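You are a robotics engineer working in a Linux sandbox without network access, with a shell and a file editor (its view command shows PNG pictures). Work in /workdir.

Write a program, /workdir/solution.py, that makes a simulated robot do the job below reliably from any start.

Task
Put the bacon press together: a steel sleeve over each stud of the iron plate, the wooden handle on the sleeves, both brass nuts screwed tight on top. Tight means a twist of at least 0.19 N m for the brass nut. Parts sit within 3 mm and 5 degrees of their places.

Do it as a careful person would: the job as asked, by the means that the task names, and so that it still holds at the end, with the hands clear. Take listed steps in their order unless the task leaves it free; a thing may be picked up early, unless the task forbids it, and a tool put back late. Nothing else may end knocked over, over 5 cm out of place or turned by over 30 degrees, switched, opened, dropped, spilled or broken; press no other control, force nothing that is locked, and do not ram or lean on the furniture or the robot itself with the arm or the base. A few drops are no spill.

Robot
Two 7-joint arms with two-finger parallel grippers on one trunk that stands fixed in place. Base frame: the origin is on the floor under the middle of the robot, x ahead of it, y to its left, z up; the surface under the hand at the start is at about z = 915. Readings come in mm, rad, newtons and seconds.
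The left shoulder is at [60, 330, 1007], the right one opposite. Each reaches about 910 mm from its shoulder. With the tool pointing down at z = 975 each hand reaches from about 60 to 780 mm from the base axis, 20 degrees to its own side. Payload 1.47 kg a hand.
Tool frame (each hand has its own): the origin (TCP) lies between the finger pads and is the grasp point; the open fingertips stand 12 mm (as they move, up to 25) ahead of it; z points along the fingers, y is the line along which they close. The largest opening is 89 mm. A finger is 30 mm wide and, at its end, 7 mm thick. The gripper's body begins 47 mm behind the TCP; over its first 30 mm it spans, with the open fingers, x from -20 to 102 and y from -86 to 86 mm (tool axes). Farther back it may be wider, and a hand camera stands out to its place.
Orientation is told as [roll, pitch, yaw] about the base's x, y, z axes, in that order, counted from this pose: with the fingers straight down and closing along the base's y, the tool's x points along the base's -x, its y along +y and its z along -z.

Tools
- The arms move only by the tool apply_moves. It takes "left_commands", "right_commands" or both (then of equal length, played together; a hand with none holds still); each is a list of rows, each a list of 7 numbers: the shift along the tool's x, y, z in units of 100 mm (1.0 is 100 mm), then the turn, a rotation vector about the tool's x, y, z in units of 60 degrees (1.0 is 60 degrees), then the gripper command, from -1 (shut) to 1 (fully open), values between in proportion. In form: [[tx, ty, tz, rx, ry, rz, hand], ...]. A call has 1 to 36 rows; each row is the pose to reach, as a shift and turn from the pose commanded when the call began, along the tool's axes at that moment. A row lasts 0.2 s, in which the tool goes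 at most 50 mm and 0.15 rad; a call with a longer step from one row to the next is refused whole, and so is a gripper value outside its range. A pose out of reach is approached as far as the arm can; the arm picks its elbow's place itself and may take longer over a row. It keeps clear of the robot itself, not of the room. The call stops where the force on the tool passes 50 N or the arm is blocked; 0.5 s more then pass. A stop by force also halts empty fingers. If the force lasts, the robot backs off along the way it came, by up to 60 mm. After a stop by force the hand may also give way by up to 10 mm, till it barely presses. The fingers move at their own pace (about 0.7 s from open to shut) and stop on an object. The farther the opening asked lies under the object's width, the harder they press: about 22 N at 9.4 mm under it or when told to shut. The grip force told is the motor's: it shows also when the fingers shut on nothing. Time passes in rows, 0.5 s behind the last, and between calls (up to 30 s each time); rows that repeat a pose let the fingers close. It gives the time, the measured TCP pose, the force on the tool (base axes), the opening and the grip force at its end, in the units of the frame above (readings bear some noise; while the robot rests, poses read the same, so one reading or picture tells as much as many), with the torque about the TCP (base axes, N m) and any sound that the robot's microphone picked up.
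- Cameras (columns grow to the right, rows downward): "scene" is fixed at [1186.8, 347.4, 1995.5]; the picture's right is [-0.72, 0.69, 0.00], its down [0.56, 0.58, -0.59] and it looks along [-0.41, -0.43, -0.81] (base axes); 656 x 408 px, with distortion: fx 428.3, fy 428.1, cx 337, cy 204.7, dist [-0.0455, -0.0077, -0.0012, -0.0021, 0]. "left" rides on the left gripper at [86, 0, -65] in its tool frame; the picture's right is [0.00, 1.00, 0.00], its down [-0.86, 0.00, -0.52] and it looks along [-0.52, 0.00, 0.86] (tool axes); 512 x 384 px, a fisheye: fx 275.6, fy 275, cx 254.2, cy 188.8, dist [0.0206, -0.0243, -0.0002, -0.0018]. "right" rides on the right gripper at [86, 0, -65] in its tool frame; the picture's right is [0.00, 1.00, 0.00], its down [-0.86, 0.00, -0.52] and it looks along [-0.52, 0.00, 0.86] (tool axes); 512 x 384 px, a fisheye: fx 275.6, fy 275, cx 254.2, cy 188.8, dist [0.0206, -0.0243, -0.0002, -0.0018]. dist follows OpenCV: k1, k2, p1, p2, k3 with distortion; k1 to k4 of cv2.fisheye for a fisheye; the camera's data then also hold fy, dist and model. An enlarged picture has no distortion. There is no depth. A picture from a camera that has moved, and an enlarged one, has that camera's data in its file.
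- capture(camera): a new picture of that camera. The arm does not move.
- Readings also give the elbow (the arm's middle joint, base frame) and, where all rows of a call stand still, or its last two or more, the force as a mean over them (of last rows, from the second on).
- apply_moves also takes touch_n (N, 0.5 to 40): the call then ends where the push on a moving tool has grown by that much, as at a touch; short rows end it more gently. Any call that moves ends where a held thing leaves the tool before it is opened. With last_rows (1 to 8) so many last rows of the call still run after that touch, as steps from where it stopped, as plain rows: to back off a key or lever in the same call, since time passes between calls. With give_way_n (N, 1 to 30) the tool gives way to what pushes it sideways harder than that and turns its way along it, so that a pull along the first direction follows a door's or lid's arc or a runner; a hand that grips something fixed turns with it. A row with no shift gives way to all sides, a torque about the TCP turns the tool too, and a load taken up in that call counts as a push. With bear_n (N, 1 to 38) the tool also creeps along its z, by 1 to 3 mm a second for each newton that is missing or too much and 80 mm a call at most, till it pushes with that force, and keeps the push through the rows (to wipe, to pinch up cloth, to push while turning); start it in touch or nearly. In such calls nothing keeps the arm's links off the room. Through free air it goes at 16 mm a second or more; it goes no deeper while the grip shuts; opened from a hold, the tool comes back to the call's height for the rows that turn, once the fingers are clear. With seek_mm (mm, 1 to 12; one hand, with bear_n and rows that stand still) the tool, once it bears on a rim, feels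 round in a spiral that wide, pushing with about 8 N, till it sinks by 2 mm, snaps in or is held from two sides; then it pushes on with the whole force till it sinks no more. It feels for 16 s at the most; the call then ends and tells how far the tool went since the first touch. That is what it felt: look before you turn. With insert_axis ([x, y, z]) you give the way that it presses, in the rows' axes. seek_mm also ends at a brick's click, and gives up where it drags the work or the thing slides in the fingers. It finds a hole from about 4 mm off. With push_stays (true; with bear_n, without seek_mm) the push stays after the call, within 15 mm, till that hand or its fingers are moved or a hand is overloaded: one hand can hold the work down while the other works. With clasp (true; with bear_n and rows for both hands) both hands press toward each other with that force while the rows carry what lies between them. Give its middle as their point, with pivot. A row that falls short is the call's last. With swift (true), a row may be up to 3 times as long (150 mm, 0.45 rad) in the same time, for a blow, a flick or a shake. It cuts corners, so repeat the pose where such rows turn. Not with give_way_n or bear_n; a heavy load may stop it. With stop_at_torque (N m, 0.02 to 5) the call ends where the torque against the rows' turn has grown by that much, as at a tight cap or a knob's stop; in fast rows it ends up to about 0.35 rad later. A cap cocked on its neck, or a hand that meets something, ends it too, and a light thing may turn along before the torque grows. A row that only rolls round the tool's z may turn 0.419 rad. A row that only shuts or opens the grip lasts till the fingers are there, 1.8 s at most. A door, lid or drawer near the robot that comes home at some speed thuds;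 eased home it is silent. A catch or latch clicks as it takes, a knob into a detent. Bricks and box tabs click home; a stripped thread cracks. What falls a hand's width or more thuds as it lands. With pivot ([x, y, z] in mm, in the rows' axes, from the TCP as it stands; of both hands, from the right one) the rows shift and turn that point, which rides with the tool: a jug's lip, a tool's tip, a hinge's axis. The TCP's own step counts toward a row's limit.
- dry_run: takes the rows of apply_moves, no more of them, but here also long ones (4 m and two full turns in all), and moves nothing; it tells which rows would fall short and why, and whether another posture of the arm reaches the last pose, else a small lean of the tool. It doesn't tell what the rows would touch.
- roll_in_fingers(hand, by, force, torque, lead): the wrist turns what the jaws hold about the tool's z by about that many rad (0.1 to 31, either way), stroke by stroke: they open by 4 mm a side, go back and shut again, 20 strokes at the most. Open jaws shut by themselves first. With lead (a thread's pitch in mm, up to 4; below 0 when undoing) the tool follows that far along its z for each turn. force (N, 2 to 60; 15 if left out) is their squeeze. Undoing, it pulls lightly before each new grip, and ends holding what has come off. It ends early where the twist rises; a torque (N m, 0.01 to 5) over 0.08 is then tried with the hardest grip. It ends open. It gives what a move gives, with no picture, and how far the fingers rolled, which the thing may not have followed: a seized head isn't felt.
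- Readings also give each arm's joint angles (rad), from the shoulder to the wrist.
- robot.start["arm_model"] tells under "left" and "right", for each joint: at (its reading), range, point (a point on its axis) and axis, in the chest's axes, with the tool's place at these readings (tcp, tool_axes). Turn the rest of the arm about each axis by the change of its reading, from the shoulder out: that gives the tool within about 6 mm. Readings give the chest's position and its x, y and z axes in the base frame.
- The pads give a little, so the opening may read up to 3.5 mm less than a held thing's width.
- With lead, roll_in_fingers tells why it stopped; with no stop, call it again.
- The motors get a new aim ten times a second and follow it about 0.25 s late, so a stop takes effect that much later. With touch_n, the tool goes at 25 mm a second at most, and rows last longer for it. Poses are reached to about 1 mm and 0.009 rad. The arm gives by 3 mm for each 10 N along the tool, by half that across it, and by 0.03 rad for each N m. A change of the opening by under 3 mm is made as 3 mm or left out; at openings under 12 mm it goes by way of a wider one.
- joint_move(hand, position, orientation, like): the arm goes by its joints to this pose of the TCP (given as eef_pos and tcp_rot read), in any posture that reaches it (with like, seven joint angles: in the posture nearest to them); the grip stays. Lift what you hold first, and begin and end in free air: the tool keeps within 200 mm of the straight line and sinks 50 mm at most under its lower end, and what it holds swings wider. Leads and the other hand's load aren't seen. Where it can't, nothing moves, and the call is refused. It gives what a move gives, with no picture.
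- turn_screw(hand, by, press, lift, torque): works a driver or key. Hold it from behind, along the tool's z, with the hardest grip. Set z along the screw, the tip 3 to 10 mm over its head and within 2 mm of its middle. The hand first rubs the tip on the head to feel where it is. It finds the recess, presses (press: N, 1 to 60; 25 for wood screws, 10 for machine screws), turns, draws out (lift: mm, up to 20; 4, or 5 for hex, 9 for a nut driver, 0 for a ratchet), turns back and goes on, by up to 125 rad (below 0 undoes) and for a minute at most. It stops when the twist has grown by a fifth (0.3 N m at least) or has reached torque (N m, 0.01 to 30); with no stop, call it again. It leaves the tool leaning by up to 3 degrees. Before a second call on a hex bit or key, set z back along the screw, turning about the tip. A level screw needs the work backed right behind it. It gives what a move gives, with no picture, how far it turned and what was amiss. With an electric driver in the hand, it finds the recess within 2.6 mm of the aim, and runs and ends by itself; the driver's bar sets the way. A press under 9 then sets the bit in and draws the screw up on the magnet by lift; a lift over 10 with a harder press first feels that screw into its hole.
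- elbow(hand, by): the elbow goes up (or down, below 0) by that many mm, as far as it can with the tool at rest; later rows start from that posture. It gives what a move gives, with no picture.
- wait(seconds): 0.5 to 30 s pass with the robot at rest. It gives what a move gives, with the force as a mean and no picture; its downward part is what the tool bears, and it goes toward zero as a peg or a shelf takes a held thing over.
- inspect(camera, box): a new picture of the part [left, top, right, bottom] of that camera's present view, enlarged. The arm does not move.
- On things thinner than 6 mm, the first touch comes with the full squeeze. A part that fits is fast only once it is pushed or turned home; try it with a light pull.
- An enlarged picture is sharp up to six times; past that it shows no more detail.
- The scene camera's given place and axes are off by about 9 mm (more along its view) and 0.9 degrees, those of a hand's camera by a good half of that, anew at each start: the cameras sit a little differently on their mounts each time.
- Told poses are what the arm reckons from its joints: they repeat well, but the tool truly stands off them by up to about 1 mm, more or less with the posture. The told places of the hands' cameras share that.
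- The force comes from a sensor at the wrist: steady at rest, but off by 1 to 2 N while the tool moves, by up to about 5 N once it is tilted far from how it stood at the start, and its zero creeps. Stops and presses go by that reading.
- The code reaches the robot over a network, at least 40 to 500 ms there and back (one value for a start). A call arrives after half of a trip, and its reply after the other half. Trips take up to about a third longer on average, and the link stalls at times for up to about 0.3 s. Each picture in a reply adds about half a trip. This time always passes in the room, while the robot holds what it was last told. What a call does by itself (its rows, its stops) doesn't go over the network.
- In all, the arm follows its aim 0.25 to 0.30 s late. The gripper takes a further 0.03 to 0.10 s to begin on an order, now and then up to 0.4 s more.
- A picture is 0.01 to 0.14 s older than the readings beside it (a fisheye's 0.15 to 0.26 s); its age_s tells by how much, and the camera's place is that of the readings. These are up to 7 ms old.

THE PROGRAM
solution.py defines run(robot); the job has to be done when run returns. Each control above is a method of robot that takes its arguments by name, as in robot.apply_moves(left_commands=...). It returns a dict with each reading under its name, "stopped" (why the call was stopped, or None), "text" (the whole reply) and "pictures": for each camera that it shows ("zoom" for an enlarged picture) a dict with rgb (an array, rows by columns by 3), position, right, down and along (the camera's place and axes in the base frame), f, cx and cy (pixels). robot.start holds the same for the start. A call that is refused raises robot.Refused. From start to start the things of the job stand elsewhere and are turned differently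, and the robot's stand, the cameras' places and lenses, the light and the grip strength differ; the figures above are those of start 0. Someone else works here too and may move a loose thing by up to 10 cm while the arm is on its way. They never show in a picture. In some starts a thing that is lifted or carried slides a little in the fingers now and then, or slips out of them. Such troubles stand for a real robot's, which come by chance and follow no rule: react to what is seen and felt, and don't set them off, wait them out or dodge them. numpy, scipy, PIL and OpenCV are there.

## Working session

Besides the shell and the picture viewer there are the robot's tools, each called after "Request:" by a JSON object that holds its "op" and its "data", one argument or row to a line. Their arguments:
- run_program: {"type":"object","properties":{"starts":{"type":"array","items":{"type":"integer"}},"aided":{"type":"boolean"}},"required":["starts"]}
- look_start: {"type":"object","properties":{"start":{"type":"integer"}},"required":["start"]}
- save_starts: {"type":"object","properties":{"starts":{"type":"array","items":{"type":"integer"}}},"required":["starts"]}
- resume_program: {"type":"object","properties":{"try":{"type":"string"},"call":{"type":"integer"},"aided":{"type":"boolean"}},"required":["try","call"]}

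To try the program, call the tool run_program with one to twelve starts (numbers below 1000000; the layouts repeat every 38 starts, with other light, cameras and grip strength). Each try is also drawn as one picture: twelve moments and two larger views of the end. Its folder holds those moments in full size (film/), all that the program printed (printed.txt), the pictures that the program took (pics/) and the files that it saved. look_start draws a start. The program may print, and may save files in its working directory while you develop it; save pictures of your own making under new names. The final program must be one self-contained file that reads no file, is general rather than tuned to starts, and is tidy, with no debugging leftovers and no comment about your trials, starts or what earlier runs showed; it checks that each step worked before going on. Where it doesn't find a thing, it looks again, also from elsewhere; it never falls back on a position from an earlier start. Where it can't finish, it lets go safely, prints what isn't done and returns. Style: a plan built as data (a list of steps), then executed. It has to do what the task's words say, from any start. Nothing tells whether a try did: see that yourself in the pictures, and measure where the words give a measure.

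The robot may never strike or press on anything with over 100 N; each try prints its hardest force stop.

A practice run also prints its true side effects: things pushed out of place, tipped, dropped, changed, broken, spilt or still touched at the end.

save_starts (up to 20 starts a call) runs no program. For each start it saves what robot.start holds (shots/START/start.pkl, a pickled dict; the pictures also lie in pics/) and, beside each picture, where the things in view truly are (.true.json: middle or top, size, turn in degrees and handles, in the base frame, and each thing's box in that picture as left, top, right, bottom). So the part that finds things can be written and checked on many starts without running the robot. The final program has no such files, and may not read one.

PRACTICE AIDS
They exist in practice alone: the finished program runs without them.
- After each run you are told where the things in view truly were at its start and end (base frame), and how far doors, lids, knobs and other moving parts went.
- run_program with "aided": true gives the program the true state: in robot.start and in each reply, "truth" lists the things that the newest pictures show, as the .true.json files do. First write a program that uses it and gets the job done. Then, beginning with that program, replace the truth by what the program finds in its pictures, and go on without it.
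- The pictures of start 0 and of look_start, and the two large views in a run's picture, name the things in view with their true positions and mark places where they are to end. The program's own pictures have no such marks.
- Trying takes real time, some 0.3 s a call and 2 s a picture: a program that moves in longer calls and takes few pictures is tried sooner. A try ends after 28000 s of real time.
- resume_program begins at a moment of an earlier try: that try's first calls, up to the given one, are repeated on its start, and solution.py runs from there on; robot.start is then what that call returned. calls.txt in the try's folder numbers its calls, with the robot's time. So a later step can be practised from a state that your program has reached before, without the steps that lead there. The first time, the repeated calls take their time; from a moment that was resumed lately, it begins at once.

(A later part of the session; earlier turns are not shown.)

```bash
cd /workdir && cat runs/018_start10/printed.txt | tail -30; grep -n roll runs/018_start10/calls.txt; sed -n '/^1091/,$p' runs/018_start10/log.txt | grep '   mv' | cut -c1-200; cat dev/e8.py | head -80; ls runs/013_start10 runs/012_start10
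```

```text
put a sleeve over the second stud: the sleeve is no longer where it was
put a sleeve over the second stud: the sleeve is no longer where it was
put a sleeve over the second stud: the sleeve is no longer where it was
put the first nut on: the nut slipped out of the right hand
The press is assembled and both nuts are tight.
342:342 581.7 s roll_in_fingers
343:343 630.4 s roll_in_fingers
344:344 679.4 s roll_in_fingers
345:345 703.2 s roll_in_fingers
367:367 772.3 s roll_in_fingers
368:368 820.5 s roll_in_fingers
369:369 868.4 s roll_in_fingers
370:370 891.9 s roll_in_fingers
1097    mv l 19 {} [ 428.3   78.2 1050.1] w 43.8 F [ 0.4 -0.1 -0.4] T [0.   0.05 0.01] None
1102    mv l 3 {} [ 470.8   23.6 1050.3] w 43.8 F [ 0.   0.4 -0.4] T [-0.08  0.02  0.01] None
1105    mv l 3 {} [ 474.3   25.7 1031.5] w 43.8 F [ 0.1  0.  -0.6] T [-0.02  0.03  0.01] None
1107    mv l 3 {} [ 474.4   24.2 1013.8] w 43.8 F [ 0.4 -0.1 -0.6] T [-0.01  0.05  0.  ] None
1108    mv l 2 {} [ 474.9   25.  1013.7] w 43.8 F [ 0.   0.  -0.5] T [-0.02  0.01  0.01] None
1111    mv l 2 {} [ 474.1   25.2 1013.5] w 43.8 F [ 0.1  0.1 -0.6] T [-0.02  0.02  0.  ] None
1112    mv l 2 {} [ 474.    25.2 1013.5] w 43.8 F [ 0.3  0.1 -0.9] T [-0.02  0.05  0.01] None
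1404    mv l 5 {} [ 475.8   31.4 1010.9] w 43.8 F [ 0.1  0.  -0.9] T [-0.02  0.03  0.02] None
1406    mv l 3 {} [ 476.2   31.7 1035.5] w 43.8 F [ 0.1  0.  -0.7] T [0.   0.02 0.01] None
1408    mv l 4 {} [ 427.3   77.6 1050.8] w 43.8 F [ 0.   0.1 -0.9] T [-0.03  0.    0.01] None
1412    mv l 3 {} [ 471.5   23.9 1050.9] w 43.8 F [ 0.   0.  -0.7] T [-0.01  0.    0.  ] None
1421    mv l 19 {} [ 389.9  190.8 1190.1] w 0.0 F [ 0.2  0.  -1. ] T [-0.02  0.04  0.02] None
1437    mv l 14 {} [ 249.4  419.7 1170.5] w 0.0 F [ 0.2 -0.1 -0.9] T [0.01 0.02 0.01] None
1443    mv r 11 {} [ 423.6 -114.5 1050.6] w 44.1 F [ 0.2  0.2 -0.2] T [-0.02  0.04 -0.01] None
1447    mv r 3 {} [ 471.3  -62.8 1051. ] w 44.1 F [ 0.3  0.2 -0.1] T [-0.02  0.05 -0.01] None
1451    mv r 3 {} [ 473.1  -57.7 1031. ] w 44.1 F [0.2 0.2 0. ] T [-0.01  0.03 -0.01] None
1453    mv r 3 {} [ 472.9  -58.6 1014.4] w 44.1 F [0.2 0.1 0. ] T [0.01 0.03 0.  ] None
1455    mv r 2 {} [ 473.8  -57.7 1013.5] w 44.1 F [0.1 0.4 0. ] T [-0.04  0.01 -0.01] None
1457    mv r 2 {} [ 473.4  -57.4 1014.8] w 44.1 F [-0.1  0.1  0.3] T [ 0.01  0.   -0.01] None
1459    mv r 2 {} [ 472.8  -58.  1013.9] w 44.1 F [0.  0.1 0. ] T [ 0.    0.01 -0.01] None
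1781    mv r 5 {} [ 471.3  -59.3 1007.9] w 43.0 F [0.1 0.4 0.2] T [-0.05  0.01  0.  ] None
1783    mv r 3 {} [ 470.4  -59.8 1036.2] w 43.0 F [0.1 0.4 0.2] T [-0.04  0.02  0.  ] None
1785    mv r 6 {} [ 423.4 -114.1 1050.1] w 43.0 F [0.1 0.1 0.1] T [-0.01  0.02  0.  ] None
1789    mv r 3 {} [ 471.2  -62.8 1050.2] w 43.0 F [0.2 0.1 0.2] T [-0.01  0.04  0.01] None
1795    mv r 12 {} [ 248.6 -420.  1170.3] w 43.0 F [ 0.3  0.3 -0.4] T [-0.03  0.05  0.  ] None
def run(robot):
    g=Rig(robot); h='right'; g.grip[h]=opening(38)
    def zoom(h,box=[184,200,324,340]):
        r=g.call('inspect',camera=h,box=box); print([(t['name'][:5],t['centre'],t['yaw']) for t in r['truth'] if 'nut' in t['name'] or 'plate' in t['name']][:2])
    def short(tag): r=g.last; print(tag,'yaw %.1f'%np.degrees(r[h+'_tcp_rot'][2]),'z',r[h+'_eef_pos'][2],'Fz',r[h+'_ft_force'][2],'Tz',r[h+'_torque'][2],'w',r[h+'_grip_width'],r[h+'_finger_force'],(r['stopped'] or '')[:70],end=' ')
    g.move(h,grip=-1,hold=2)
    r=g.call('apply_moves',right_commands=[[0,0,0.0003*k,0,0,k*10/60,-1] for k in range(1,8)]); short('run'); zoom(h)
    p,R=g.pose(h)
    def rewind(y):
        g.move(h,grip=opening(38),hold=2)
        g.move(h,p,yawed(y)); g.move(h,p,yawed(y),grip=-1,hold=3); short('grip'); print(g.last["right joints allow a turn about the tool's z of"] if "right joints allow a turn about the tool's z of" in g.last else '')
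    rewind(160)
    for i in range(14):
        r=g.call('apply_moves',right_commands=[[0,0,0,0,0,k*2/60,-1] for k in (1,2,3,4)]); short(f'turn {i}'); zoom(h)
    rewind(160)
    for tq in (0.15,0.2,0.25,0.3,0.35,0.4):
        r=g.call('apply_moves',right_commands=[[0,0,0,0,0,k*2/60,-1] for k in range(1,13)],stop_at_torque=tq); short(f'stop {tq}'); zoom(h)
runs/012_start10:
calls.txt
film
film.png
pics
printed.txt
solution.py

runs/013_start10:
calls.txt
film
film.png
pics
printed.txt
solution.py
```

```bash
cd /workdir && for r in 009 010 011 012 013; do echo "=== $r"; (cat runs/${r}_start10/log.txt 2>/dev/null || cat runs/${r}_start10/printed.txt) | cut -c1-260 | head -70; done
```

```text
=== 009
[('cast iron press plate', [475.0, -16.0, 954.0], -91.0, 0), ('brass nut', [474.0, -61.0, 997.0], -58.0, 0), ('brass nut', [394.0, -240.0, 922.0], -79.0, 0)]
down t 131.1 [474.2, -60.9, 1013.0] [-0.002, 0.0, -0.353] F [1.1, -0.3, 0.4] T [0.02, 0.02, -0.02] w 25.5 28.0 stopped in row 9 (right hand): the force on the tool changed by as much as was asked; the commanded pose now lies on the row's line, as far along as 
[('cast iron press plate', [475.0, -16.0, 954.0], -91.0, 0), ('brass nut', [474.0, -61.0, 993.0], -59.0, 0), ('brass nut', [394.0, -240.0, 922.0], -79.0, 0)]
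roll t 171.1 [474.1, -61.6, 1010.9] [-0.005, -0.007, -2.934] F [0.0, 0.1, 0.3] T [-0.01, 0.0, -0.01] w 38.5 0.2 None dt 78.3 []
   > ['fingers rolled: 12.008', 'strokes: 5'] {'stopped': None, 't': 171.1, 'fingers rolled': 12.008, 'strokes': 5, 'pictures': {}}
[('cast iron press plate', [474.0, -17.0, 954.0], -92.0, 0), ('brass nut', [473.0, -62.0, 991.0], -27.0, 0), ('brass nut', [394.0, -240.0, 922.0], -79.0, 0)]
roll t 221.2 [473.5, -61.7, 1008.2] [-0.014, -0.007, -2.372] F [0.2, -0.1, -0.1] T [0.02, 0.03, 0.0] w 38.1 0.1 None dt 89.8 []
   > ['fingers rolled: 12.008', 'strokes: 6'] {'stopped': None, 't': 221.2, 'fingers rolled': 12.008, 'strokes': 6, 'pictures': {}}
[('cast iron press plate', [474.0, -17.0, 954.0], -92.0, 0), ('brass nut', [473.0, -62.0, 990.0], 1.0, 0), ('brass nut', [394.0, -240.0, 922.0], -79.0, 0)]
roll t 262.1 [472.8, -61.6, 1006.0] [0.01, -0.004, 1.332] F [-0.1, 0.0, -0.4] T [0.01, -0.01, -0.01] w 38.1 0.0 None dt 77.7 []
   > ['fingers rolled: 12.008', 'strokes: 5'] {'stopped': None, 't': 262.1, 'fingers rolled': 12.008, 'strokes': 5, 'pictures': {}}
[('cast iron press plate', [474.0, -16.0, 954.0], -92.0, 0), ('brass nut', [472.0, -61.0, 988.0], 32.0, 0), ('brass nut', [394.0, -240.0, 922.0], -79.0, 0)]
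roll t 285.9 [472.5, -61.9, 1005.7] [-0.009, 0.002, -2.897] F [0.2, 0.1, 0.1] T [0.0, 0.04, 0.0] w 38.5 0.0 the twist at the wrist rose to the torque asked for dt 36.5 []
   > ['fingers rolled: 2.059', 'strokes: 3', 'stopped: the twist at the wrist rose to the torque asked for'] {'stopped': 'the twist at the wrist rose to the torque asked for', 't': 285.9, 'fingers rolled': 2.059, 'strokes': 3, 'pictures': {}}
[('cast iron press plate', [474.0, -17.0, 954.0], -92.0, 0), ('brass nut', [472.0, -61.0, 987.0], -87.0, 0), ('brass nut', [394.0, -240.0, 922.0], -79.0, 0)]
=== 010
grip t 287.8 [472.4, -61.8, 1005.8] [-0.009, 0.002, -2.896] F [0.3, 0.3, 0.2] T [0.11, 0.07, 0.01] w 25.2 28.0 None dt 4.0 []
   > ["right joints allow a turn about the tool's z of: [2.618, -3.316]"]
[('cast iron press plate', [474.0, -17.0, 954.0], -92.0, 0), ('brass nut', [472.0, -62.0, 987.0], -87.0, 0)]
turn 0 t 289.3 [472.5, -61.8, 1005.8] [-0.007, 0.002, -2.924] F [0.6, -0.1, 0.1] T [0.13, 0.06, 0.15] w 25.5 28.0 None dt 5.0 []
turn 1 t 290.6 [472.5, -61.8, 1005.7] [-0.007, 0.002, -2.957] F [0.0, -0.2, -0.2] T [-0.01, -0.01, 0.15] w 25.5 28.1 None dt 4.2 []
[('cast iron press plate', [474.0, -17.0, 954.0], -92.0, 0), ('brass nut', [472.0, -62.0, 987.0], -88.0, 0)]
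turn 2 t 292.1 [472.5, -61.8, 1005.7] [-0.007, 0.002, -2.992] F [0.2, 0.1, 0.3] T [-0.14, -0.01, 0.19] w 25.5 27.6 None dt 3.6 []
turn 3 t 293.4 [472.6, -61.8, 1005.7] [-0.009, -0.004, -3.03] F [0.1, 0.1, 0.0] T [-0.07, 0.0, 0.19] w 25.5 27.4 None dt 3.0 []
[('cast iron press plate', [474.0, -17.0, 954.0], -92.0, 0), ('brass nut', [472.0, -62.0, 987.0], -88.0, 0)]
turn 4 t 294.9 [472.6, -61.8, 1005.7] [-0.007, -0.004, -3.066] F [0.2, 0.1, -0.1] T [0.08, 0.05, 0.12] w 25.9 28.1 None dt 3.5 []
turn 5 t 296.3 [472.6, -61.8, 1005.6] [-0.007, -0.002, -3.098] F [0.3, 0.7, 0.3] T [-0.05, 0.03, 0.2] w 25.9 27.8 None dt 3.5 []
[('cast iron press plate', [474.0, -17.0, 954.0], -92.0, 0), ('brass nut', [472.0, -62.0, 987.0], -89.0, 0)]
turn 6 t 297.8 [472.6, -61.8, 1005.6] [-0.007, -0.002, -3.135] F [0.6, -0.1, -0.1] T [-0.04, 0.04, 0.09] w 25.9 27.8 None dt 2.2 []
turn 7 t 299.2 [472.6, -61.8, 1005.6] [-0.007, -0.001, 3.112] F [0.2, -0.5, 0.0] T [0.07, 0.04, 0.13] w 25.9 27.7 None dt 2.6 []
[('cast iron press plate', [474.0, -17.0, 954.0], -92.0, 0), ('brass nut', [472.0, -62.0, 987.0], -89.0, 0)]
turn 8 t 300.7 [472.5, -61.8, 1005.6] [-0.007, -0.001, 3.079] F [0.1, -0.2, 0.2] T [-0.08, 0.03, 0.12] w 25.5 27.9 None dt 2.6 []
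turn 9 t 302.0 [472.5, -61.8, 1005.6] [-0.005, -0.002, 3.039] F [0.3, -0.2, 0.4] T [0.11, 0.05, 0.0] w 25.5 27.9 None dt 2.1 []
[('cast iron press plate', [474.0, -17.0, 954.0], -92.0, 0), ('brass nut', [472.0, -62.0, 987.0], -89.0, 0)]
turn 10 t 303.5 [472.5, -61.8, 1005.5] [-0.005, -0.001, 3.002] F [0.3, 0.4, 0.2] T [0.04, 0.05, 0.03] w 25.5 28.1 None dt 2.4 []
turn 11 t 304.8 [472.6, -61.8, 1005.5] [-0.005, -0.002, 2.97] F [0.2, -0.1, 0.1] T [-0.08, 0.0, 0.04] w 25.2 28.0 None dt 2.8 []
[('cast iron press plate', [474.0, -17.0, 954.0], -92.0, 0), ('brass nut', [472.0, -62.0, 987.0], -89.0, 0)]
=== 011
roll 0.25 t 302.4 [472.6, -61.8, 1005.2] [-0.003, -0.005, 2.408] F [0.0, 0.0, 0.5] T [0.01, 0.0, 0.0] w 38.1 0.0 None dt 38.1 []
   > ['fingers rolled: 1.484', 'strokes: 2']
[('cast iron press plate', [474.0, -17.0, 954.0], -92.0, 0), ('brass nut', [472.0, -62.0, 987.0], -88.0, 0)]
roll 0.3 t 318.6 [472.7, -61.3, 1004.5] [-0.003, -0.007, 1.953] F [0.0, 0.2, -0.1] T [-0.03, 0.01, -0.01] w 38.1 0.0 None dt 32.1 []
   > ['fingers rolled: 1.501', 'strokes: 2']
[('cast iron press plate', [474.0, -17.0, 954.0], -92.0, 0), ('brass nut', [472.0, -61.0, 987.0], -110.0, 0)]
roll 0.35 t 334.5 [472.7, -61.6, 1004.8] [-0.004, -0.005, 1.508] F [-0.2, 0.1, -0.1] T [-0.01, -0.02, 0.0] w 38.1 0.1 None dt 35.6 []
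   > ['fingers rolled: 1.501', 'strokes: 2']
[('cast iron press plate', [474.0, -17.0, 954.0], -92.0, 0), ('brass nut', [472.0, -62.0, 987.0], -111.0, 0)]
roll 0.45 t 358.4 [470.7, -61.3, 1004.6] [-0.005, 0.002, 2.105] F [0.2, 0.0, 0.1] T [0.01, 0.03, 0.0] w 38.1 0.1 None dt 43.8 []
   > ['fingers rolled: 1.501', 'strokes: 2']
[('cast iron press plate', [473.0, -17.0, 954.0], -93.0, 0), ('brass nut', [471.0, -61.0, 987.0], -135.0, 0)]
roll 0.6 t 374.9 [471.2, -61.8, 1004.4] [-0.009, -0.005, 1.66] F [0.0, -0.3, -0.1] T [0.05, 0.0, 0.0] w 38.5 0.0 None dt 26.5 []
   > ['fingers rolled: 1.501', 'strokes: 2']
[('cast iron press plate', [473.0, -17.0, 954.0], -93.0, 0), ('brass nut', [471.0, -62.0, 987.0], -135.0, 0)]
roll 0.9 t 389.9 [470.6, -62.4, 1004.5] [0.0, -0.005, 1.202] F [-0.1, -0.4, 0.2] T [0.07, 0.0, 0.0] w 38.5 0.0 None dt 19.9 []
   > ['fingers rolled: 1.501', 'strokes: 2']
[('cast iron press plate', [473.0, -17.0, 954.0], -93.0, 0), ('brass nut', [470.0, -62.0, 987.0], -136.0, 0)]
=== 012
grip yaw 76.3 z 1006.1 Fz -0.3 Tz -0.02 w 25.2  [('cast ', [474.0, -16.0, 954.0], -92.0), ('brass', [472.0, -61.0, 988.0], 32.0)]
turn 0 yaw 64.5 z 1006.1 Fz -0.3 Tz 0.0 w 25.2  [('cast ', [474.0, -16.0, 954.0], -92.0), ('brass', [472.0, -61.0, 988.0], 20.0)]
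turn 1 yaw 52.4 z 1006.0 Fz -0.3 Tz -0.02 w 25.2  [('cast ', [474.0, -16.0, 954.0], -92.0), ('brass', [472.0, -61.0, 988.0], 8.0)]
turn 2 yaw 40.2 z 1006.0 Fz 0.2 Tz -0.01 w 25.2  [('cast ', [474.0, -16.0, 954.0], -92.0), ('brass', [472.0, -61.0, 988.0], -4.0)]
turn 3 yaw 28.3 z 1007.0 Fz 2.3 Tz -0.01 w 25.2  [('cast ', [473.0, -16.0, 954.0], -92.0), ('brass', [471.0, -61.0, 988.0], -16.0)]
turn 4 yaw 16.3 z 1007.0 Fz 1.4 Tz 0.02 w 25.2  [('cast ', [473.0, -16.0, 954.0], -92.0), ('brass', [471.0, -61.0, 987.0], -28.0)]
turn 5 yaw 4.4 z 1006.9 Fz 2.5 Tz 0.03 w 25.2  [('cast ', [473.0, -16.0, 954.0], -92.0), ('brass', [471.0, -61.0, 987.0], -40.0)]
turn 6 yaw -7.6 z 1006.9 Fz 2.0 Tz 0.04 w 25.2  [('cast ', [472.0, -16.0, 954.0], -92.0), ('brass', [471.0, -61.0, 987.0], -52.0)]
turn 7 yaw -12.0 z 1006.5 Fz 2.6 Tz 0.0 w 25.2  [('cast ', [473.0, -17.0, 954.0], -92.0), ('brass', [471.0, -62.0, 987.0], -57.0)]
turn 8 yaw -12.0 z 1006.5 Fz 2.4 Tz 0.0 w 25.2  [('cast ', [473.0, -17.0, 954.0], -92.0), ('brass', [471.0, -62.0, 987.0], -57.0)]
turn 9 yaw -12.0 z 1006.5 Fz 2.4 Tz -0.01 w 25.2  [('cast ', [473.0, -17.0, 954.0], -92.0), ('brass', [471.0, -62.0, 987.0], -57.0)]
turn 10 yaw -12.0 z 1006.5 Fz 2.4 Tz -0.01 w 25.2  [('cast ', [473.0, -17.0, 954.0], -92.0), ('brass', [471.0, -62.0, 987.0], -57.0)]
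turn 11 yaw -12.0 z 1006.5 Fz 2.4 Tz -0.01 w 25.2  [('cast ', [473.0, -17.0, 954.0], -92.0), ('brass', [471.0, -62.0, 987.0], -57.0)]
turn 12 yaw -12.0 z 1006.5 Fz 2.4 Tz 0.0 w 25.2  [('cast ', [473.0, -17.0, 954.0], -92.0), ('brass', [471.0, -62.0, 987.0], -57.0)]
turn 13 yaw -12.0 z 1006.5 Fz 2.4 Tz 0.0 w 25.2  [('cast ', [473.0, -17.0, 954.0], -92.0), ('brass', [471.0, -62.0, 987.0], -57.0)]
turn 14 yaw -12.0 z 1006.5 Fz 2.6 Tz 0.0 w 25.2  [('cast ', [473.0, -17.0, 954.0], -92.0), ('brass', [471.0, -62.0, 987.0], -57.0)]
turn 15 yaw -12.1 z 1006.5 Fz 2.5 Tz 0.01 w 25.2  [('cast ', [473.0, -17.0, 954.0], -92.0), ('brass', [471.0, -62.0, 987.0], -57.0)]
stop 0.15 yaw -12.1 z 1006.5 Fz 2.5 Tz 0.0 w 25.2  [('cast ', [473.0, -17.0, 954.0], -92.0), ('brass', [471.0, -62.0, 987.0], -57.0)]
stop 0.2 yaw -12.1 z 1006.5 Fz 2.6 Tz 0.0 w 25.2  [('cast ', [473.0, -17.0, 954.0], -92.0), ('brass', [471.0, -62.0, 987.0], -57.0)]
stop 0.25 yaw -12.1 z 1006.5 Fz 2.7 Tz 0.0 w 25.2  [('cast ', [473.0, -17.0, 954.0], -92.0), ('brass', [471.0, -62.0, 987.0], -57.0)]
stop 0.3 yaw -12.1 z 1006.5 Fz 2.6 Tz 0.0 w 25.2  [('cast ', [473.0, -17.0, 954.0], -92.0), ('brass', [471.0, -62.0, 987.0], -57.0)]
stop 0.35 yaw -12.1 z 1006.5 Fz 2.7 Tz 0.0 w 25.2  [('cast ', [473.0, -17.0, 954.0], -92.0), ('brass', [471.0, -62.0, 987.0], -57.0)]
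stop 0.4 yaw -12.1 z 1006.5 Fz 2.7 Tz 0.01 w 25.2  [('cast ', [473.0, -17.0, 954.0], -92.0), ('brass', [471.0, -62.0, 987.0], -57.0)]
stop 0.5 yaw -12.1 z 1006.5 Fz 2.7 Tz 0.01 w 25.2  [('cast ', [473.0, -17.0, 954.0], -92.0), ('brass', [471.0, -62.0, 987.0], -57.0)]
=== 013
run yaw 6.0 z 1007.0 Fz 2.2 Tz 0.03 w 25.2 27.7  [('cast ', [473.0, -16.0, 954.0], -92.0), ('brass', [471.0, -61.0, 987.0], -39.0)]
grip yaw 160.1 z 1007.0 Fz -0.1 Tz -0.03 w 25.2 27.4  [2.793, -3.84]
turn 0 yaw 152.0 z 1007.0 Fz 0.7 Tz 0.04 w 25.2 27.6  [('cast ', [473.0, -17.0, 954.0], -92.0), ('brass', [471.0, -62.0, 987.0], -46.0)]
turn 1 yaw 144.1 z 1007.0 Fz 0.7 Tz 0.06 w 25.2 28.3  [('cast ', [473.0, -17.0, 954.0], -92.0), ('brass', [471.0, -62.0, 987.0], -54.0)]
turn 2 yaw 136.0 z 1007.0 Fz 0.9 Tz 0.07 w 25.2 28.3  [('cast ', [473.0, -17.0, 954.0], -92.0), ('brass', [471.0, -62.0, 987.0], -62.0)]
turn 3 yaw 128.1 z 1007.0 Fz 0.6 Tz 0.12 w 25.2 28.0  [('cast ', [473.0, -17.0, 954.0], -92.0), ('brass', [471.0, -62.0, 987.0], -69.0)]
turn 4 yaw 120.6 z 1007.0 Fz 0.9 Tz 0.2 w 24.8 28.5  [('cast ', [473.0, -17.0, 954.0], -92.0), ('brass', [471.0, -62.0, 987.0], -75.0)]
turn 5 yaw 112.7 z 1007.0 Fz 1.3 Tz 0.24 w 25.2 28.5  [('cast ', [473.0, -17.0, 954.0], -92.0), ('brass', [471.0, -62.0, 987.0], -80.0)]
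turn 6 yaw 104.7 z 1006.7 Fz 1.0 Tz 0.28 w 25.5 27.7  [('cast ', [473.0, -17.0, 954.0], -92.0), ('brass', [471.0, -62.0, 987.0], -85.0)]
turn 7 yaw 96.4 z 1006.6 Fz 0.1 Tz 0.23 w 25.9 28.2  [('cast ', [473.0, -17.0, 954.0], -92.0), ('brass', [471.0, -62.0, 987.0], -86.0)]
turn 8 yaw 88.1 z 1006.6 Fz 0.0 Tz 0.13 w 25.5 27.5  [('cast ', [473.0, -17.0, 954.0], -92.0), ('brass', [471.0, -62.0, 987.0], -86.0)]
turn 9 yaw 80.4 z 1006.5 Fz -0.1 Tz 0.17 w 25.2 27.9  [('cast ', [473.0, -17.0, 954.0], -92.0), ('brass', [471.0, -62.0, 987.0], -86.0)]
turn 10 yaw 72.5 z 1006.5 Fz 0.3 Tz 0.25 w 25.5 27.9  [('cast ', [473.0, -17.0, 954.0], -92.0), ('brass', [471.0, -62.0, 987.0], -86.0)]
turn 11 yaw 64.5 z 1006.5 Fz -0.3 Tz 0.18 w 25.9 28.2  [('cast ', [473.0, -17.0, 954.0], -92.0), ('brass', [471.0, -62.0, 987.0], -87.0)]
turn 12 yaw 56.2 z 1006.5 Fz 0.1 Tz 0.09 w 25.5 28.3  [('cast ', [473.0, -17.0, 954.0], -92.0), ('brass', [471.0, -62.0, 987.0], -87.0)]
turn 13 yaw 48.3 z 1006.5 Fz 0.1 Tz 0.2 w 25.2 28.0  [('cast ', [473.0, -17.0, 954.0], -92.0), ('brass', [471.0, -62.0, 987.0], -87.0)]
grip yaw 160.0 z 1007.2 Fz 0.3 Tz 0.04 w 25.5 27.8  [2.793, -3.84]
stop 0.15 yaw 159.7 z 1007.0 Fz 0.2 Tz -0.1 w 25.5 28.2 stopped in row 2 (right hand): the torque grew by the amount asked; th [('cast ', [473.0, -16.0, 954.0], -92.0), ('brass', [471.0, -61.0, 987.0], -87.0)]
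stop 0.2 yaw 159.1 z 1006.8 Fz 0.3 Tz -0.12 w 25.5 28.1 stopped in row 2 (right hand): the torque grew by the amount asked; th [('cast ', [473.0, -16.0, 954.0], -92.0), ('brass', [471.0, -61.0, 987.0], -87.0)]
stop 0.25 yaw 158.6 z 1006.7 Fz -0.2 Tz -0.11 w 25.5 27.8 stopped in row 3 (right hand): the torque grew by the amount asked; th [('cast ', [473.0, -16.0, 954.0], -92.0), ('brass', [471.0, -61.0, 987.0], -87.0)]
stop 0.3 yaw 135.4 z 1006.3 Fz 0.0 Tz 0.03 w 25.2 27.3 stopped in row 12 (right hand): the torque grew by the amount asked; t [('cast ', [473.0, -16.0, 954.0], -92.0), ('brass', [471.0, -61.0, 987.0], -88.0)]
stop 0.35 yaw 132.5 z 1006.3 Fz 0.2 Tz -0.06 w 25.5 28.1 stopped in row 3 (right hand): the torque grew by the amount asked; th [('cast ', [473.0, -16.0, 954.0], -92.0), ('brass', [471.0, -61.0, 987.0], -88.0)]
stop 0.4 yaw 109.0 z 1006.3 Fz 0.4 Tz 0.12 w 25.2 27.9  [('cast ', [473.0, -16.0, 954.0], -92.0), ('brass', [471.0, -61.0, 987.0], -89.0)]
```

```bash
cd /workdir && grep -n -B8 -A3 'slipped' runs/018_start*/log.txt | cut -c1-420; cat runs/018_start0/printed.txt runs/018_start8/printed.txt; for r in 004_start0 005_start0 006_start3 007_start3 008_start13; do echo == $r; cut -c1-330 runs/$r/printed.txt | head -24; done
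```

```text
runs/018_start10/log.txt-256- 824    mv l 13 {} [ 250.5  421.5 1169.6] w 0.0 F [-0.2  0.1 -0.6] T [-0.02  0.    0.  ] None
runs/018_start10/log.txt-257- 829    mv r 10 {} [ 393.7 -239.9 1035.1] w 44.1 F [-0.1  0.   0.3] T [0.01 0.   0.  ] None
runs/018_start10/log.txt-258- 830  hover [ 394.49 -239.43  922.5 ] 1.85
runs/018_start10/log.txt-259- 834    mv r 4 {} [ 394.1 -239.7  962.8] w 44.1 F [0.2 0.2 0.6] T [-0.02  0.03  0.  ] None
runs/018_start10/log.txt-260- 837    mv r 9 {'touch_n': 4.0} [ 394.6 -239.1  943.5] w 44.1 F [0.1 0.  0.3] T [0.01 0.02 0.  ] None
runs/018_start10/log.txt-261- 840    mv r 5 {} [ 394.6 -239.1  943.4] w 25.5 F [0.  0.2 0.3] T [0.   0.03 0.  ] None
runs/018_start10/log.txt-262- 842  gripped [-0.96 -0.06  0.  ] 1.68
runs/018_start10/log.txt-263- 845    mv r 6 {} [ 394.4 -239.3 1008.4] w 0.0 F [ 0.  -0.4  0.5] T [ 0.07  0.03 -0.01] stopped in row 4 (right hand): the held thing left the tool; the commanded pose is now the measured one
runs/018_start10/log.txt:264: 845 PRINT put the first nut on: the nut slipped out of the right hand
runs/018_start10/log.txt-265- 847    mv r 3 {} [ 394.  -239.3 1035.7] w 0.0 F [0.  0.  0.5] T [0.02 0.   0.  ] None
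runs/018_start10/log.txt-266- 852    mv r 10 {} [ 250.1 -420.5 1169.3] w 0.0 F [-0.3  0.2 -0.2] T [-0.02 -0.04  0.  ] None
runs/018_start10/log.txt-267- 858    mv l 14 {} [ 390.   189.4 1190. ] w 0.0 F [-0.1  0.2 -0.5] T [-0.05  0.    0.  ] None
put a sleeve over the second stud: the sleeve is no longer where it was
put a sleeve over the second stud: the sleeve is no longer where it was
put a sleeve over the second stud: the sleeve is no longer where it was
put a sleeve over the second stud: the sleeve is no longer where it was
put a sleeve over the second stud: the sleeve is no longer where it was
put a sleeve over the second stud: the sleeve is no longer where it was
Not done: put a sleeve over the second stud; put the handle on the sleeves; put the first nut on; put the second nut on; screw the first nut tight; screw the second nut tight; take the hands clear
put a sleeve over the second stud: the sleeve is no longer where it was
put a sleeve over the second stud: the sleeve is no longer where it was
put a sleeve over the second stud: the sleeve is no longer where it was
put a sleeve over the second stud: the sleeve is no longer where it was
put a sleeve over the second stud: the sleeve is no longer where it was
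put a sleeve over the second stud: the sleeve is no longer where it was
Not done: put a sleeve over the second stud; put the handle on the sleeves; put the first nut on; put the second nut on; screw the first nut tight; screw the second nut tight; take the hands clear
== 004_start0
[{'name': 'cast iron press plate', 'centre': [560.0, 4.0, 954.0], 'size': [172.0, 108.0, 77.0], 'yaw': -75.0, 'tilt': 0, 'foot_top_z': [915.0, 992.0]}, {'name': 'steel sleeve', 'centre': [611.0, -143.0, 933.0], 'size': [18.0, 18.0, 36.0], 'yaw': -43.0, 'tilt': 0, 'foot_top_z': [915.0, 951.0]}, {'name': 'steel sleeve', 'centre': 
 t 2.1 [329.6, -329.9, 1199.6] [0.0, 0.002, 0.0] F [0.1, 0.1, 0.1] T [0.0, 0.0, 0.0] w 88.8 0.0 None dt 1.9 []
t: 2.1
left_eef_pos: [351.6, 172.5, 1224.2]
left_tcp_rot: [0.002, -0.002, 0.002]
left_ft_force: [-0.1, 0.1, -0.2]
left_torque: [-0.01, -0.01, 0.0]
left_grip_width: 88.8
left_finger_force: 0.1
left_joint angles: [1.272, -0.429, -0.506, 1.628, -0.215, 1.887, -2.403]
left_elbow: [61.1, 414.0, 1292.9]
right_eef_pos: [329.6, -329.9, 1199.6]
right_tcp_rot: [0.0, 0.002, 0.0]
right_ft_force: [0.1, 0.1, 0.1]
right_torque: [0.0, 0.0, 0.0]
right_grip_width: 88.8
right_finger_force: 0.0
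right_joint angles: [0.846, -0.691, -0.435, 1.864, -0.288, 1.909, -2.737]
right_elbow: [-22.9, -457.0, 1262.9]
right joints allow a turn about the tool's z of: [6.283, -1.396]
chest position: [-0.1, -0.1, 1006.9]
chest axes: [[1.0, -0.0001, 0.0], [0.0001, 1.0, 0.0], [0.0, 0.0, 1.0]]
['stopped', 'text', 't', 'left_eef_pos', 'left_tcp_rot', 'left_ft_force', 'left_torque', 'left_grip_width', 'left_finger_force', 'left_joint angles', 'left_elbow', 'right_eef_pos', 'right_tcp_rot', 'right_ft_force', 'right_torque', 'right_grip_width', 'right_finger_force', 'right_joint angles', 'right_elbow', "right joints allow
 t 4.8 [540.2, 3.6, 1059.8] [-0.002, -0.002, 0.258] F [0.1, 0.0, 0.1] T [0.0, 0.01, 0.0] w 88.8 0.0 None dt 2.6 []
== 005_start0
touch 89 t 9.7 [560.2, 190.3, 927.6] [0.002, 0.0, 0.0] F [0.2, 0.0, 0.4] T [-0.02, 0.02, 0.01] w 88.8 0.0 stopped in row 12 (left hand): the force on the tool changed by as much as was asked; the commanded pose now lies on the row's line, as far along as the tool got dt 3.3 []
touch 60 t 14.8 [560.2, 189.1, 936.5] [-0.003, 0.005, 0.0] F [-0.2, 0.0, 0.7] T [0.03, 0.01, 0.01] w 60.0 0.6 stopped in row 7 (left hand): the force on the tool changed by as much as was asked; the commanded pose now lies on the row's line, as far along as the tool got dt 2.9 []
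touch 40 t 19.4 [559.7, 189.6, 939.4] [0.002, 0.0, 0.0] F [0.3, -0.1, 0.1] T [0.02, 0.03, 0.0] w 40.0 0.0 stopped in row 5 (left hand): the force on the tool changed by as much as was asked; the commanded pose now lies on the row's line, as far along as the tool got dt 2.3 []
touch 32 t 24.2 [560.5, 189.8, 940.2] [0.002, 0.0, 0.0] F [0.0, -0.2, 0.2] T [0.03, 0.0, 0.0] w 32.0 0.1 stopped in row 5 (left hand): the force on the tool changed by as much as was asked; the commanded pose now lies on the row's line, as far along as the tool got dt 1.5 []
touch 26 t 28.8 [560.3, 190.4, 940.6] [-0.005, 0.003, 0.0] F [-0.2, 0.0, 0.2] T [0.01, -0.02, 0.0] w 26.0 0.1 stopped in row 5 (left hand): the force on the tool changed by as much as was asked; the commanded pose now lies on the row's line, as far along as the tool got dt 1.7 []
touch 18 t 33.5 [560.3, 189.3, 940.2] [0.002, -0.002, 0.0] F [-0.2, 0.0, 0.4] T [0.03, 0.01, -0.01] w 18.0 0.1 stopped in row 5 (left hand): the force on the tool changed by as much as was asked; the commanded pose now lies on the row's line, as far along as the tool got dt 1.4 []
touch 0 t 38.3 [560.3, 189.6, 939.6] [0.002, -0.002, 0.0] F [-0.2, -0.1, 0.3] T [0.03, 0.0, 0.0] w 0.0 18.3 stopped in row 6 (left hand): the force on the tool changed by as much as was asked; the commanded pose now lies on the row's line, as far along as the tool got dt 2.4 []
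fine t 45.0 [552.4, 309.5, 956.2] [0.002, 0.0, 0.258] F [-0.1, 0.0, 0.0] T [0.01, -0.02, -0.02] w 40.0 0.0 None dt 0.9 []
grip t 47.3 [553.1, 308.6, 956.1] [0.002, 0.0, 0.258] F [0.0, -0.2, -0.1] T [0.04, -0.02, 0.0] w 17.6 21.7 None dt 2.1 []
lift t 49.0 [550.7, 308.9, 1049.7] [0.002, 0.0, 0.258] F [-0.1, -0.2, -0.2] T [0.02, -0.01, 0.0] w 0.0 18.1 stopped in row 4 (left hand): the held thing left the tool; the commanded pose is now the measured one dt 1.9 []
fine t 53.1 [548.4, 46.3, 1039.1] [-0.005, -0.004, 0.267] F [0.0, -0.2, -0.1] T [0.03, 0.0, 0.0] w 0.0 17.7 None dt 1.3 []
touch t 57.8 [548.3, 46.5, 1023.5] [-0.005, -0.004, 0.267] F [0.0, 0.0, 0.0] T [0.0, 0.0, 0.0] w 0.0 17.5 None dt 4.7 []
t: 57.8
left_eef_pos: [548.3, 46.5, 1023.5]
left_tcp_rot: [-0.005, -0.004, 0.267]
left_ft_force: [0.0, 0.0, 0.0]
left_torque: [0.0, 0.0, 0.0]
left_grip_width: 0.0
left_finger_force: 17.5
left_joint angles: [1.105, 0.372, -0.723, 1.497, 0.25, 1.36, -2.51]
left_elbow: [155.0, 218.0, 1266.1]
right_eef_pos: [329.6, -330.0, 1199.6]
right_tcp_rot: [0.0, 0.002, 0.0]
right_ft_force: [0.1, 0.2, 0.2]
== 006_start3
fine t 10.1 [483.8, -140.3, 956.1] [-0.003, 0.0, -0.349] F [0.3, 0.1, -0.1] T [-0.01, 0.04, 0.0] w 39.6 0.1 None dt 1.4 []
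grip t 12.1 [483.7, -140.2, 956.2] [-0.002, 0.0, -0.349] F [0.4, 0.2, 0.0] T [0.0, 0.05, 0.0] w 18.0 27.6 None dt 2.4 []
lift t 15.3 [482.4, -140.2, 1050.3] [-0.002, 0.0, -0.349] F [0.1, 0.0, 0.0] T [0.01, 0.01, -0.01] w 0.0 22.5 stopped in row 8 (right hand): the held thing left the tool; the commanded pose is now the measured one dt 4.6 []
== 007_start3
lift 3 t 13.6 [483.3, -140.4, 959.3] [-0.002, 0.0, -0.349] F [0.2, 0.0, -0.6] T [-0.01, 0.02, -0.01] w 18.0 27.6 None dt 2.3 []
[([483.0, -141.0, 936.0], -106.0, 0), ([470.0, -65.0, 933.0], 173.0, 0)]
lift 6 t 15.7 [484.1, -139.9, 962.1] [-0.003, 0.0, -0.349] F [0.1, 0.0, -0.6] T [0.0, 0.0, -0.01] w 18.0 27.7 None dt 2.5 []
[([484.0, -141.0, 939.0], -106.0, 0), ([470.0, -65.0, 933.0], 173.0, 0)]
lift 10 t 17.9 [483.1, -140.3, 966.5] [-0.002, 0.0, -0.349] F [0.4, -0.2, -0.5] T [0.04, 0.07, -0.01] w 18.0 28.1 None dt 2.7 []
[([483.0, -141.0, 943.0], -106.0, 0), ([470.0, -65.0, 933.0], 173.0, 0)]
lift 15 t 20.1 [483.8, -139.9, 971.3] [-0.002, 0.0, -0.349] F [0.2, 0.1, -0.6] T [-0.02, 0.03, -0.01] w 18.0 28.2 None dt 2.8 []
[([484.0, -141.0, 948.0], -106.0, 0), ([470.0, -65.0, 933.0], 173.0, 0)]
lift 20 t 22.3 [483.5, -140.1, 976.5] [-0.002, 0.0, -0.349] F [0.7, 0.2, -0.7] T [-0.04, 0.11, -0.01] w 18.0 28.3 None dt 2.9 []
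[([483.0, -141.0, 953.0], -106.0, 0), ([470.0, -65.0, 933.0], 173.0, 0)]
lift 30 t 24.4 [484.1, -141.1, 985.8] [-0.002, 0.0, -0.349] F [0.2, 0.2, -0.5] T [-0.03, 0.03, -0.01] w 18.0 28.1 None dt 2.5 []
[([484.0, -142.0, 962.0], -106.0, 0), ([470.0, -65.0, 933.0], 173.0, 0)]
lift 45 t 26.6 [483.2, -140.4, 1001.4] [-0.002, 0.0, -0.349] F [0.2, -0.1, -0.3] T [0.01, 0.03, -0.01] w 18.0 27.9 None dt 2.7 []
[([483.0, -141.0, 978.0], -106.0, 0), ([470.0, -65.0, 933.0], 173.0, 0)]
lift 60 t 28.8 [483.3, -140.1, 1016.0] [-0.003, 0.0, -0.349] F [0.3, 0.0, -0.3] T [0.0, 0.04, -0.01] w 18.0 27.6 None dt 2.4 []
[([483.0, -141.0, 993.0], -106.0, 0), ([470.0, -65.0, 933.0], 173.0, 0)]
lift 90 t 31.1 [483.7, -141.0, 1045.4] [-0.003, 0.0, -0.349] F [0.1, -0.1, -0.4] T [0.01, 0.02, 0.0] w 0.0 22.5 stopped in row 4 (right hand): the held thing left the tool; the commanded pose is now the measured one dt 2.5 []
[([483.0, -141.0, 933.0], -74.0, 0), ([470.0, -65.0, 933.0], 173.0, 0)]
== 008_start13
fine t 8.8 [491.5, 265.9, 956.1] [-0.003, 0.0, 0.349] F [0.0, 0.4, 0.3] T [-0.05, -0.01, 0.0] w 40.5 0.1 None dt 1.3 []
grip t 10.7 [491.5, 265.9, 956.2] [-0.003, 0.0, 0.349] F [0.0, 0.2, 0.4] T [-0.04, -0.01, 0.0] w 17.6 28.1 None dt 2.0 []
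lift t 13.2 [491.0, 266.1, 1049.6] [-0.003, 0.0, 0.349] F [-0.2, 0.2, -0.6] T [-0.03, -0.03, 0.0] w 17.6 28.2 None dt 3.6 []
fine t 17.4 [528.7, -88.7, 1038.5] [0.003, -0.002, 0.351] F [-0.1, 0.3, 0.3] T [-0.05, -0.02, 0.0] w 0.0 21.4 None dt 2.8 []
touch t 21.7 [528.8, -87.4, 1023.7] [0.003, -0.002, 0.351] F [-0.2, 0.2, 0.2] T [-0.03, -0.03, 0.01] w 0.0 20.9 None dt 4.1 []
seek t 39.4 [526.5, -86.6, 1016.4] [-0.005, -0.007, 0.351] F [0.1, -0.4, 7.8] T [-0.05, -0.03, 0.0] w 0.0 21.1 None dt 30.8 []
   > ["left joints allow a turn about the tool's z of: [0.873, -5.585]", 'the left tool went since the first touch: [-1.9, 1.0, 0.0]']
down t 41.0 [526.3, -86.7, 1016.5] [-0.003, -0.006, 0.349] F [0.2, -0.3, 0.6] T [0.04, 0.0, 0.0] w 0.0 20.3 stopped in row 4 (left hand): the force on the tool changed by as much as was asked; the commanded pose now lies on the row's line, as far along as the tool got dt 2.6 []
open t 42.9 [525.3, -86.4, 1016.2] [0.005, -0.002, 0.349] F [-0.1, -0.2, 0.2] T [0.04, -0.01, 0.0] w 35.9 0.0 None dt 2.1 []
fine t 53.3 [623.3, 63.9, 955.4] [0.001, 0.001, 0.351] F [-0.1, 0.2, 0.0] T [-0.03, 0.0, 0.0] w 40.0 0.0 None dt 1.1 []
grip t 55.2 [623.3, 63.9, 955.3] [0.002, 0.002, 0.342] F [0.0, 0.1, 0.1] T [-0.01, -0.01, 0.0] w 17.6 27.7 None dt 3.4 []
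lift t 57.7 [622.3, 64.2, 1050.5] [0.0, 0.0, 0.342] F [0.1, 0.3, -0.4] T [-0.04, 0.02, 0.0] w 17.6 27.6 None dt 4.6 []
fine t 60.2 [526.2, -0.8, 1039.3] [-0.002, 0.0, 0.351] F [0.0, 0.2, -0.7] T [-0.04, 0.0, 0.0] w 17.6 28.6 None dt 3.5 []
touch t 63.4 [525.9, 0.8, 1031.0] [-0.002, 0.0, 0.351] F [-0.2, 0.5, 0.5] T [0.03, -0.06, 0.0] w 16.7 28.3 stopped in row 11 (left hand): the force on the tool changed by as much as was asked; the commanded pose now lies on the row's line, as far along as the tool got dt 5.8 []
seek t 85.0 [528.4, 0.9, 966.0] [-0.003, -0.009, 0.333] F [3.7, 1.8, 6.4] T [-0.06, 0.0, 0.01] w 16.7 27.8 None dt 51.7 []
   > ["left joints allow a turn about the tool's z of: [0.698, -5.76]", 'the left tool went since the first touch: [1.7, -0.4, -0.5]']
down t 86.6 [527.6, 1.0, 966.0] [-0.002, -0.011, 0.351] F [4.0, 1.1, -0.4] T [-0.02, 0.0, -0.01] w 16.7 27.6 stopped in row 4 (left hand): the force on the tool changed by as much as was asked; the commanded pose now lies on the row's line, as far along as the tool got dt 2.4 []
open t 88.3 [526.1, 0.8, 966.0] [0.005, -0.004, 0.351] F [0.0, 0.1, -0.1] T [-0.01, 0.01, 0.0] w 35.9 0.1 None dt 1.5 []
fine t 98.9 [494.7, 129.0, 942.5] [-0.002, 0.002, 1.416] F [-0.2, 0.5, 0.4] T [-0.08, -0.02, 0.0] w 50.0 0.0 None dt 0.8 []
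grip t 100.7 [494.8, 129.0, 942.5] [-0.002, 0.0, 1.407] F [-0.6, 0.6, -0.1] T [-0.07, -0.07, 0.0] w 28.1 27.8 None dt 2.5 []
lift t 103.5 [495.0, 128.7, 1049.8] [-0.002, 0.0, 1.407] F [0.1, 0.1, -0.6] T [-0.02, 0.02, 0.0] w 28.1 28.0 None dt 3.1 []
fine t 106.8 [526.7, -43.2, 1024.2] [-0.003, 0.002, 1.606] F [-0.3, 0.4, -0.9] T [-0.05, -0.04, 0.0] w 28.1 28.1 None dt 1.7 []
touch t 109.6 [527.0, -44.0, 1019.9] [-0.003, 0.0, 1.606] F [0.2, 0.3, 0.4] T [0.01, 0.02, 0.0] w 28.1 27.6 stopped in row 9 (left hand): the force on the tool changed by as much as was asked; the commanded pose now lies on the row's line, as far along as the tool got dt 3.2 []
seek t 114.5 [527.1, -46.0, 1011.7] [-0.026, -0.096, 1.613] F [1.0, -1.5, 0.5] T [0.13, -0.02, -0.02] w 28.1 28.1 stopped in row 3 (left hand): it sank and bears again, or is held from two sides; the commanded pose is now the measured one dt 7.6 []
```

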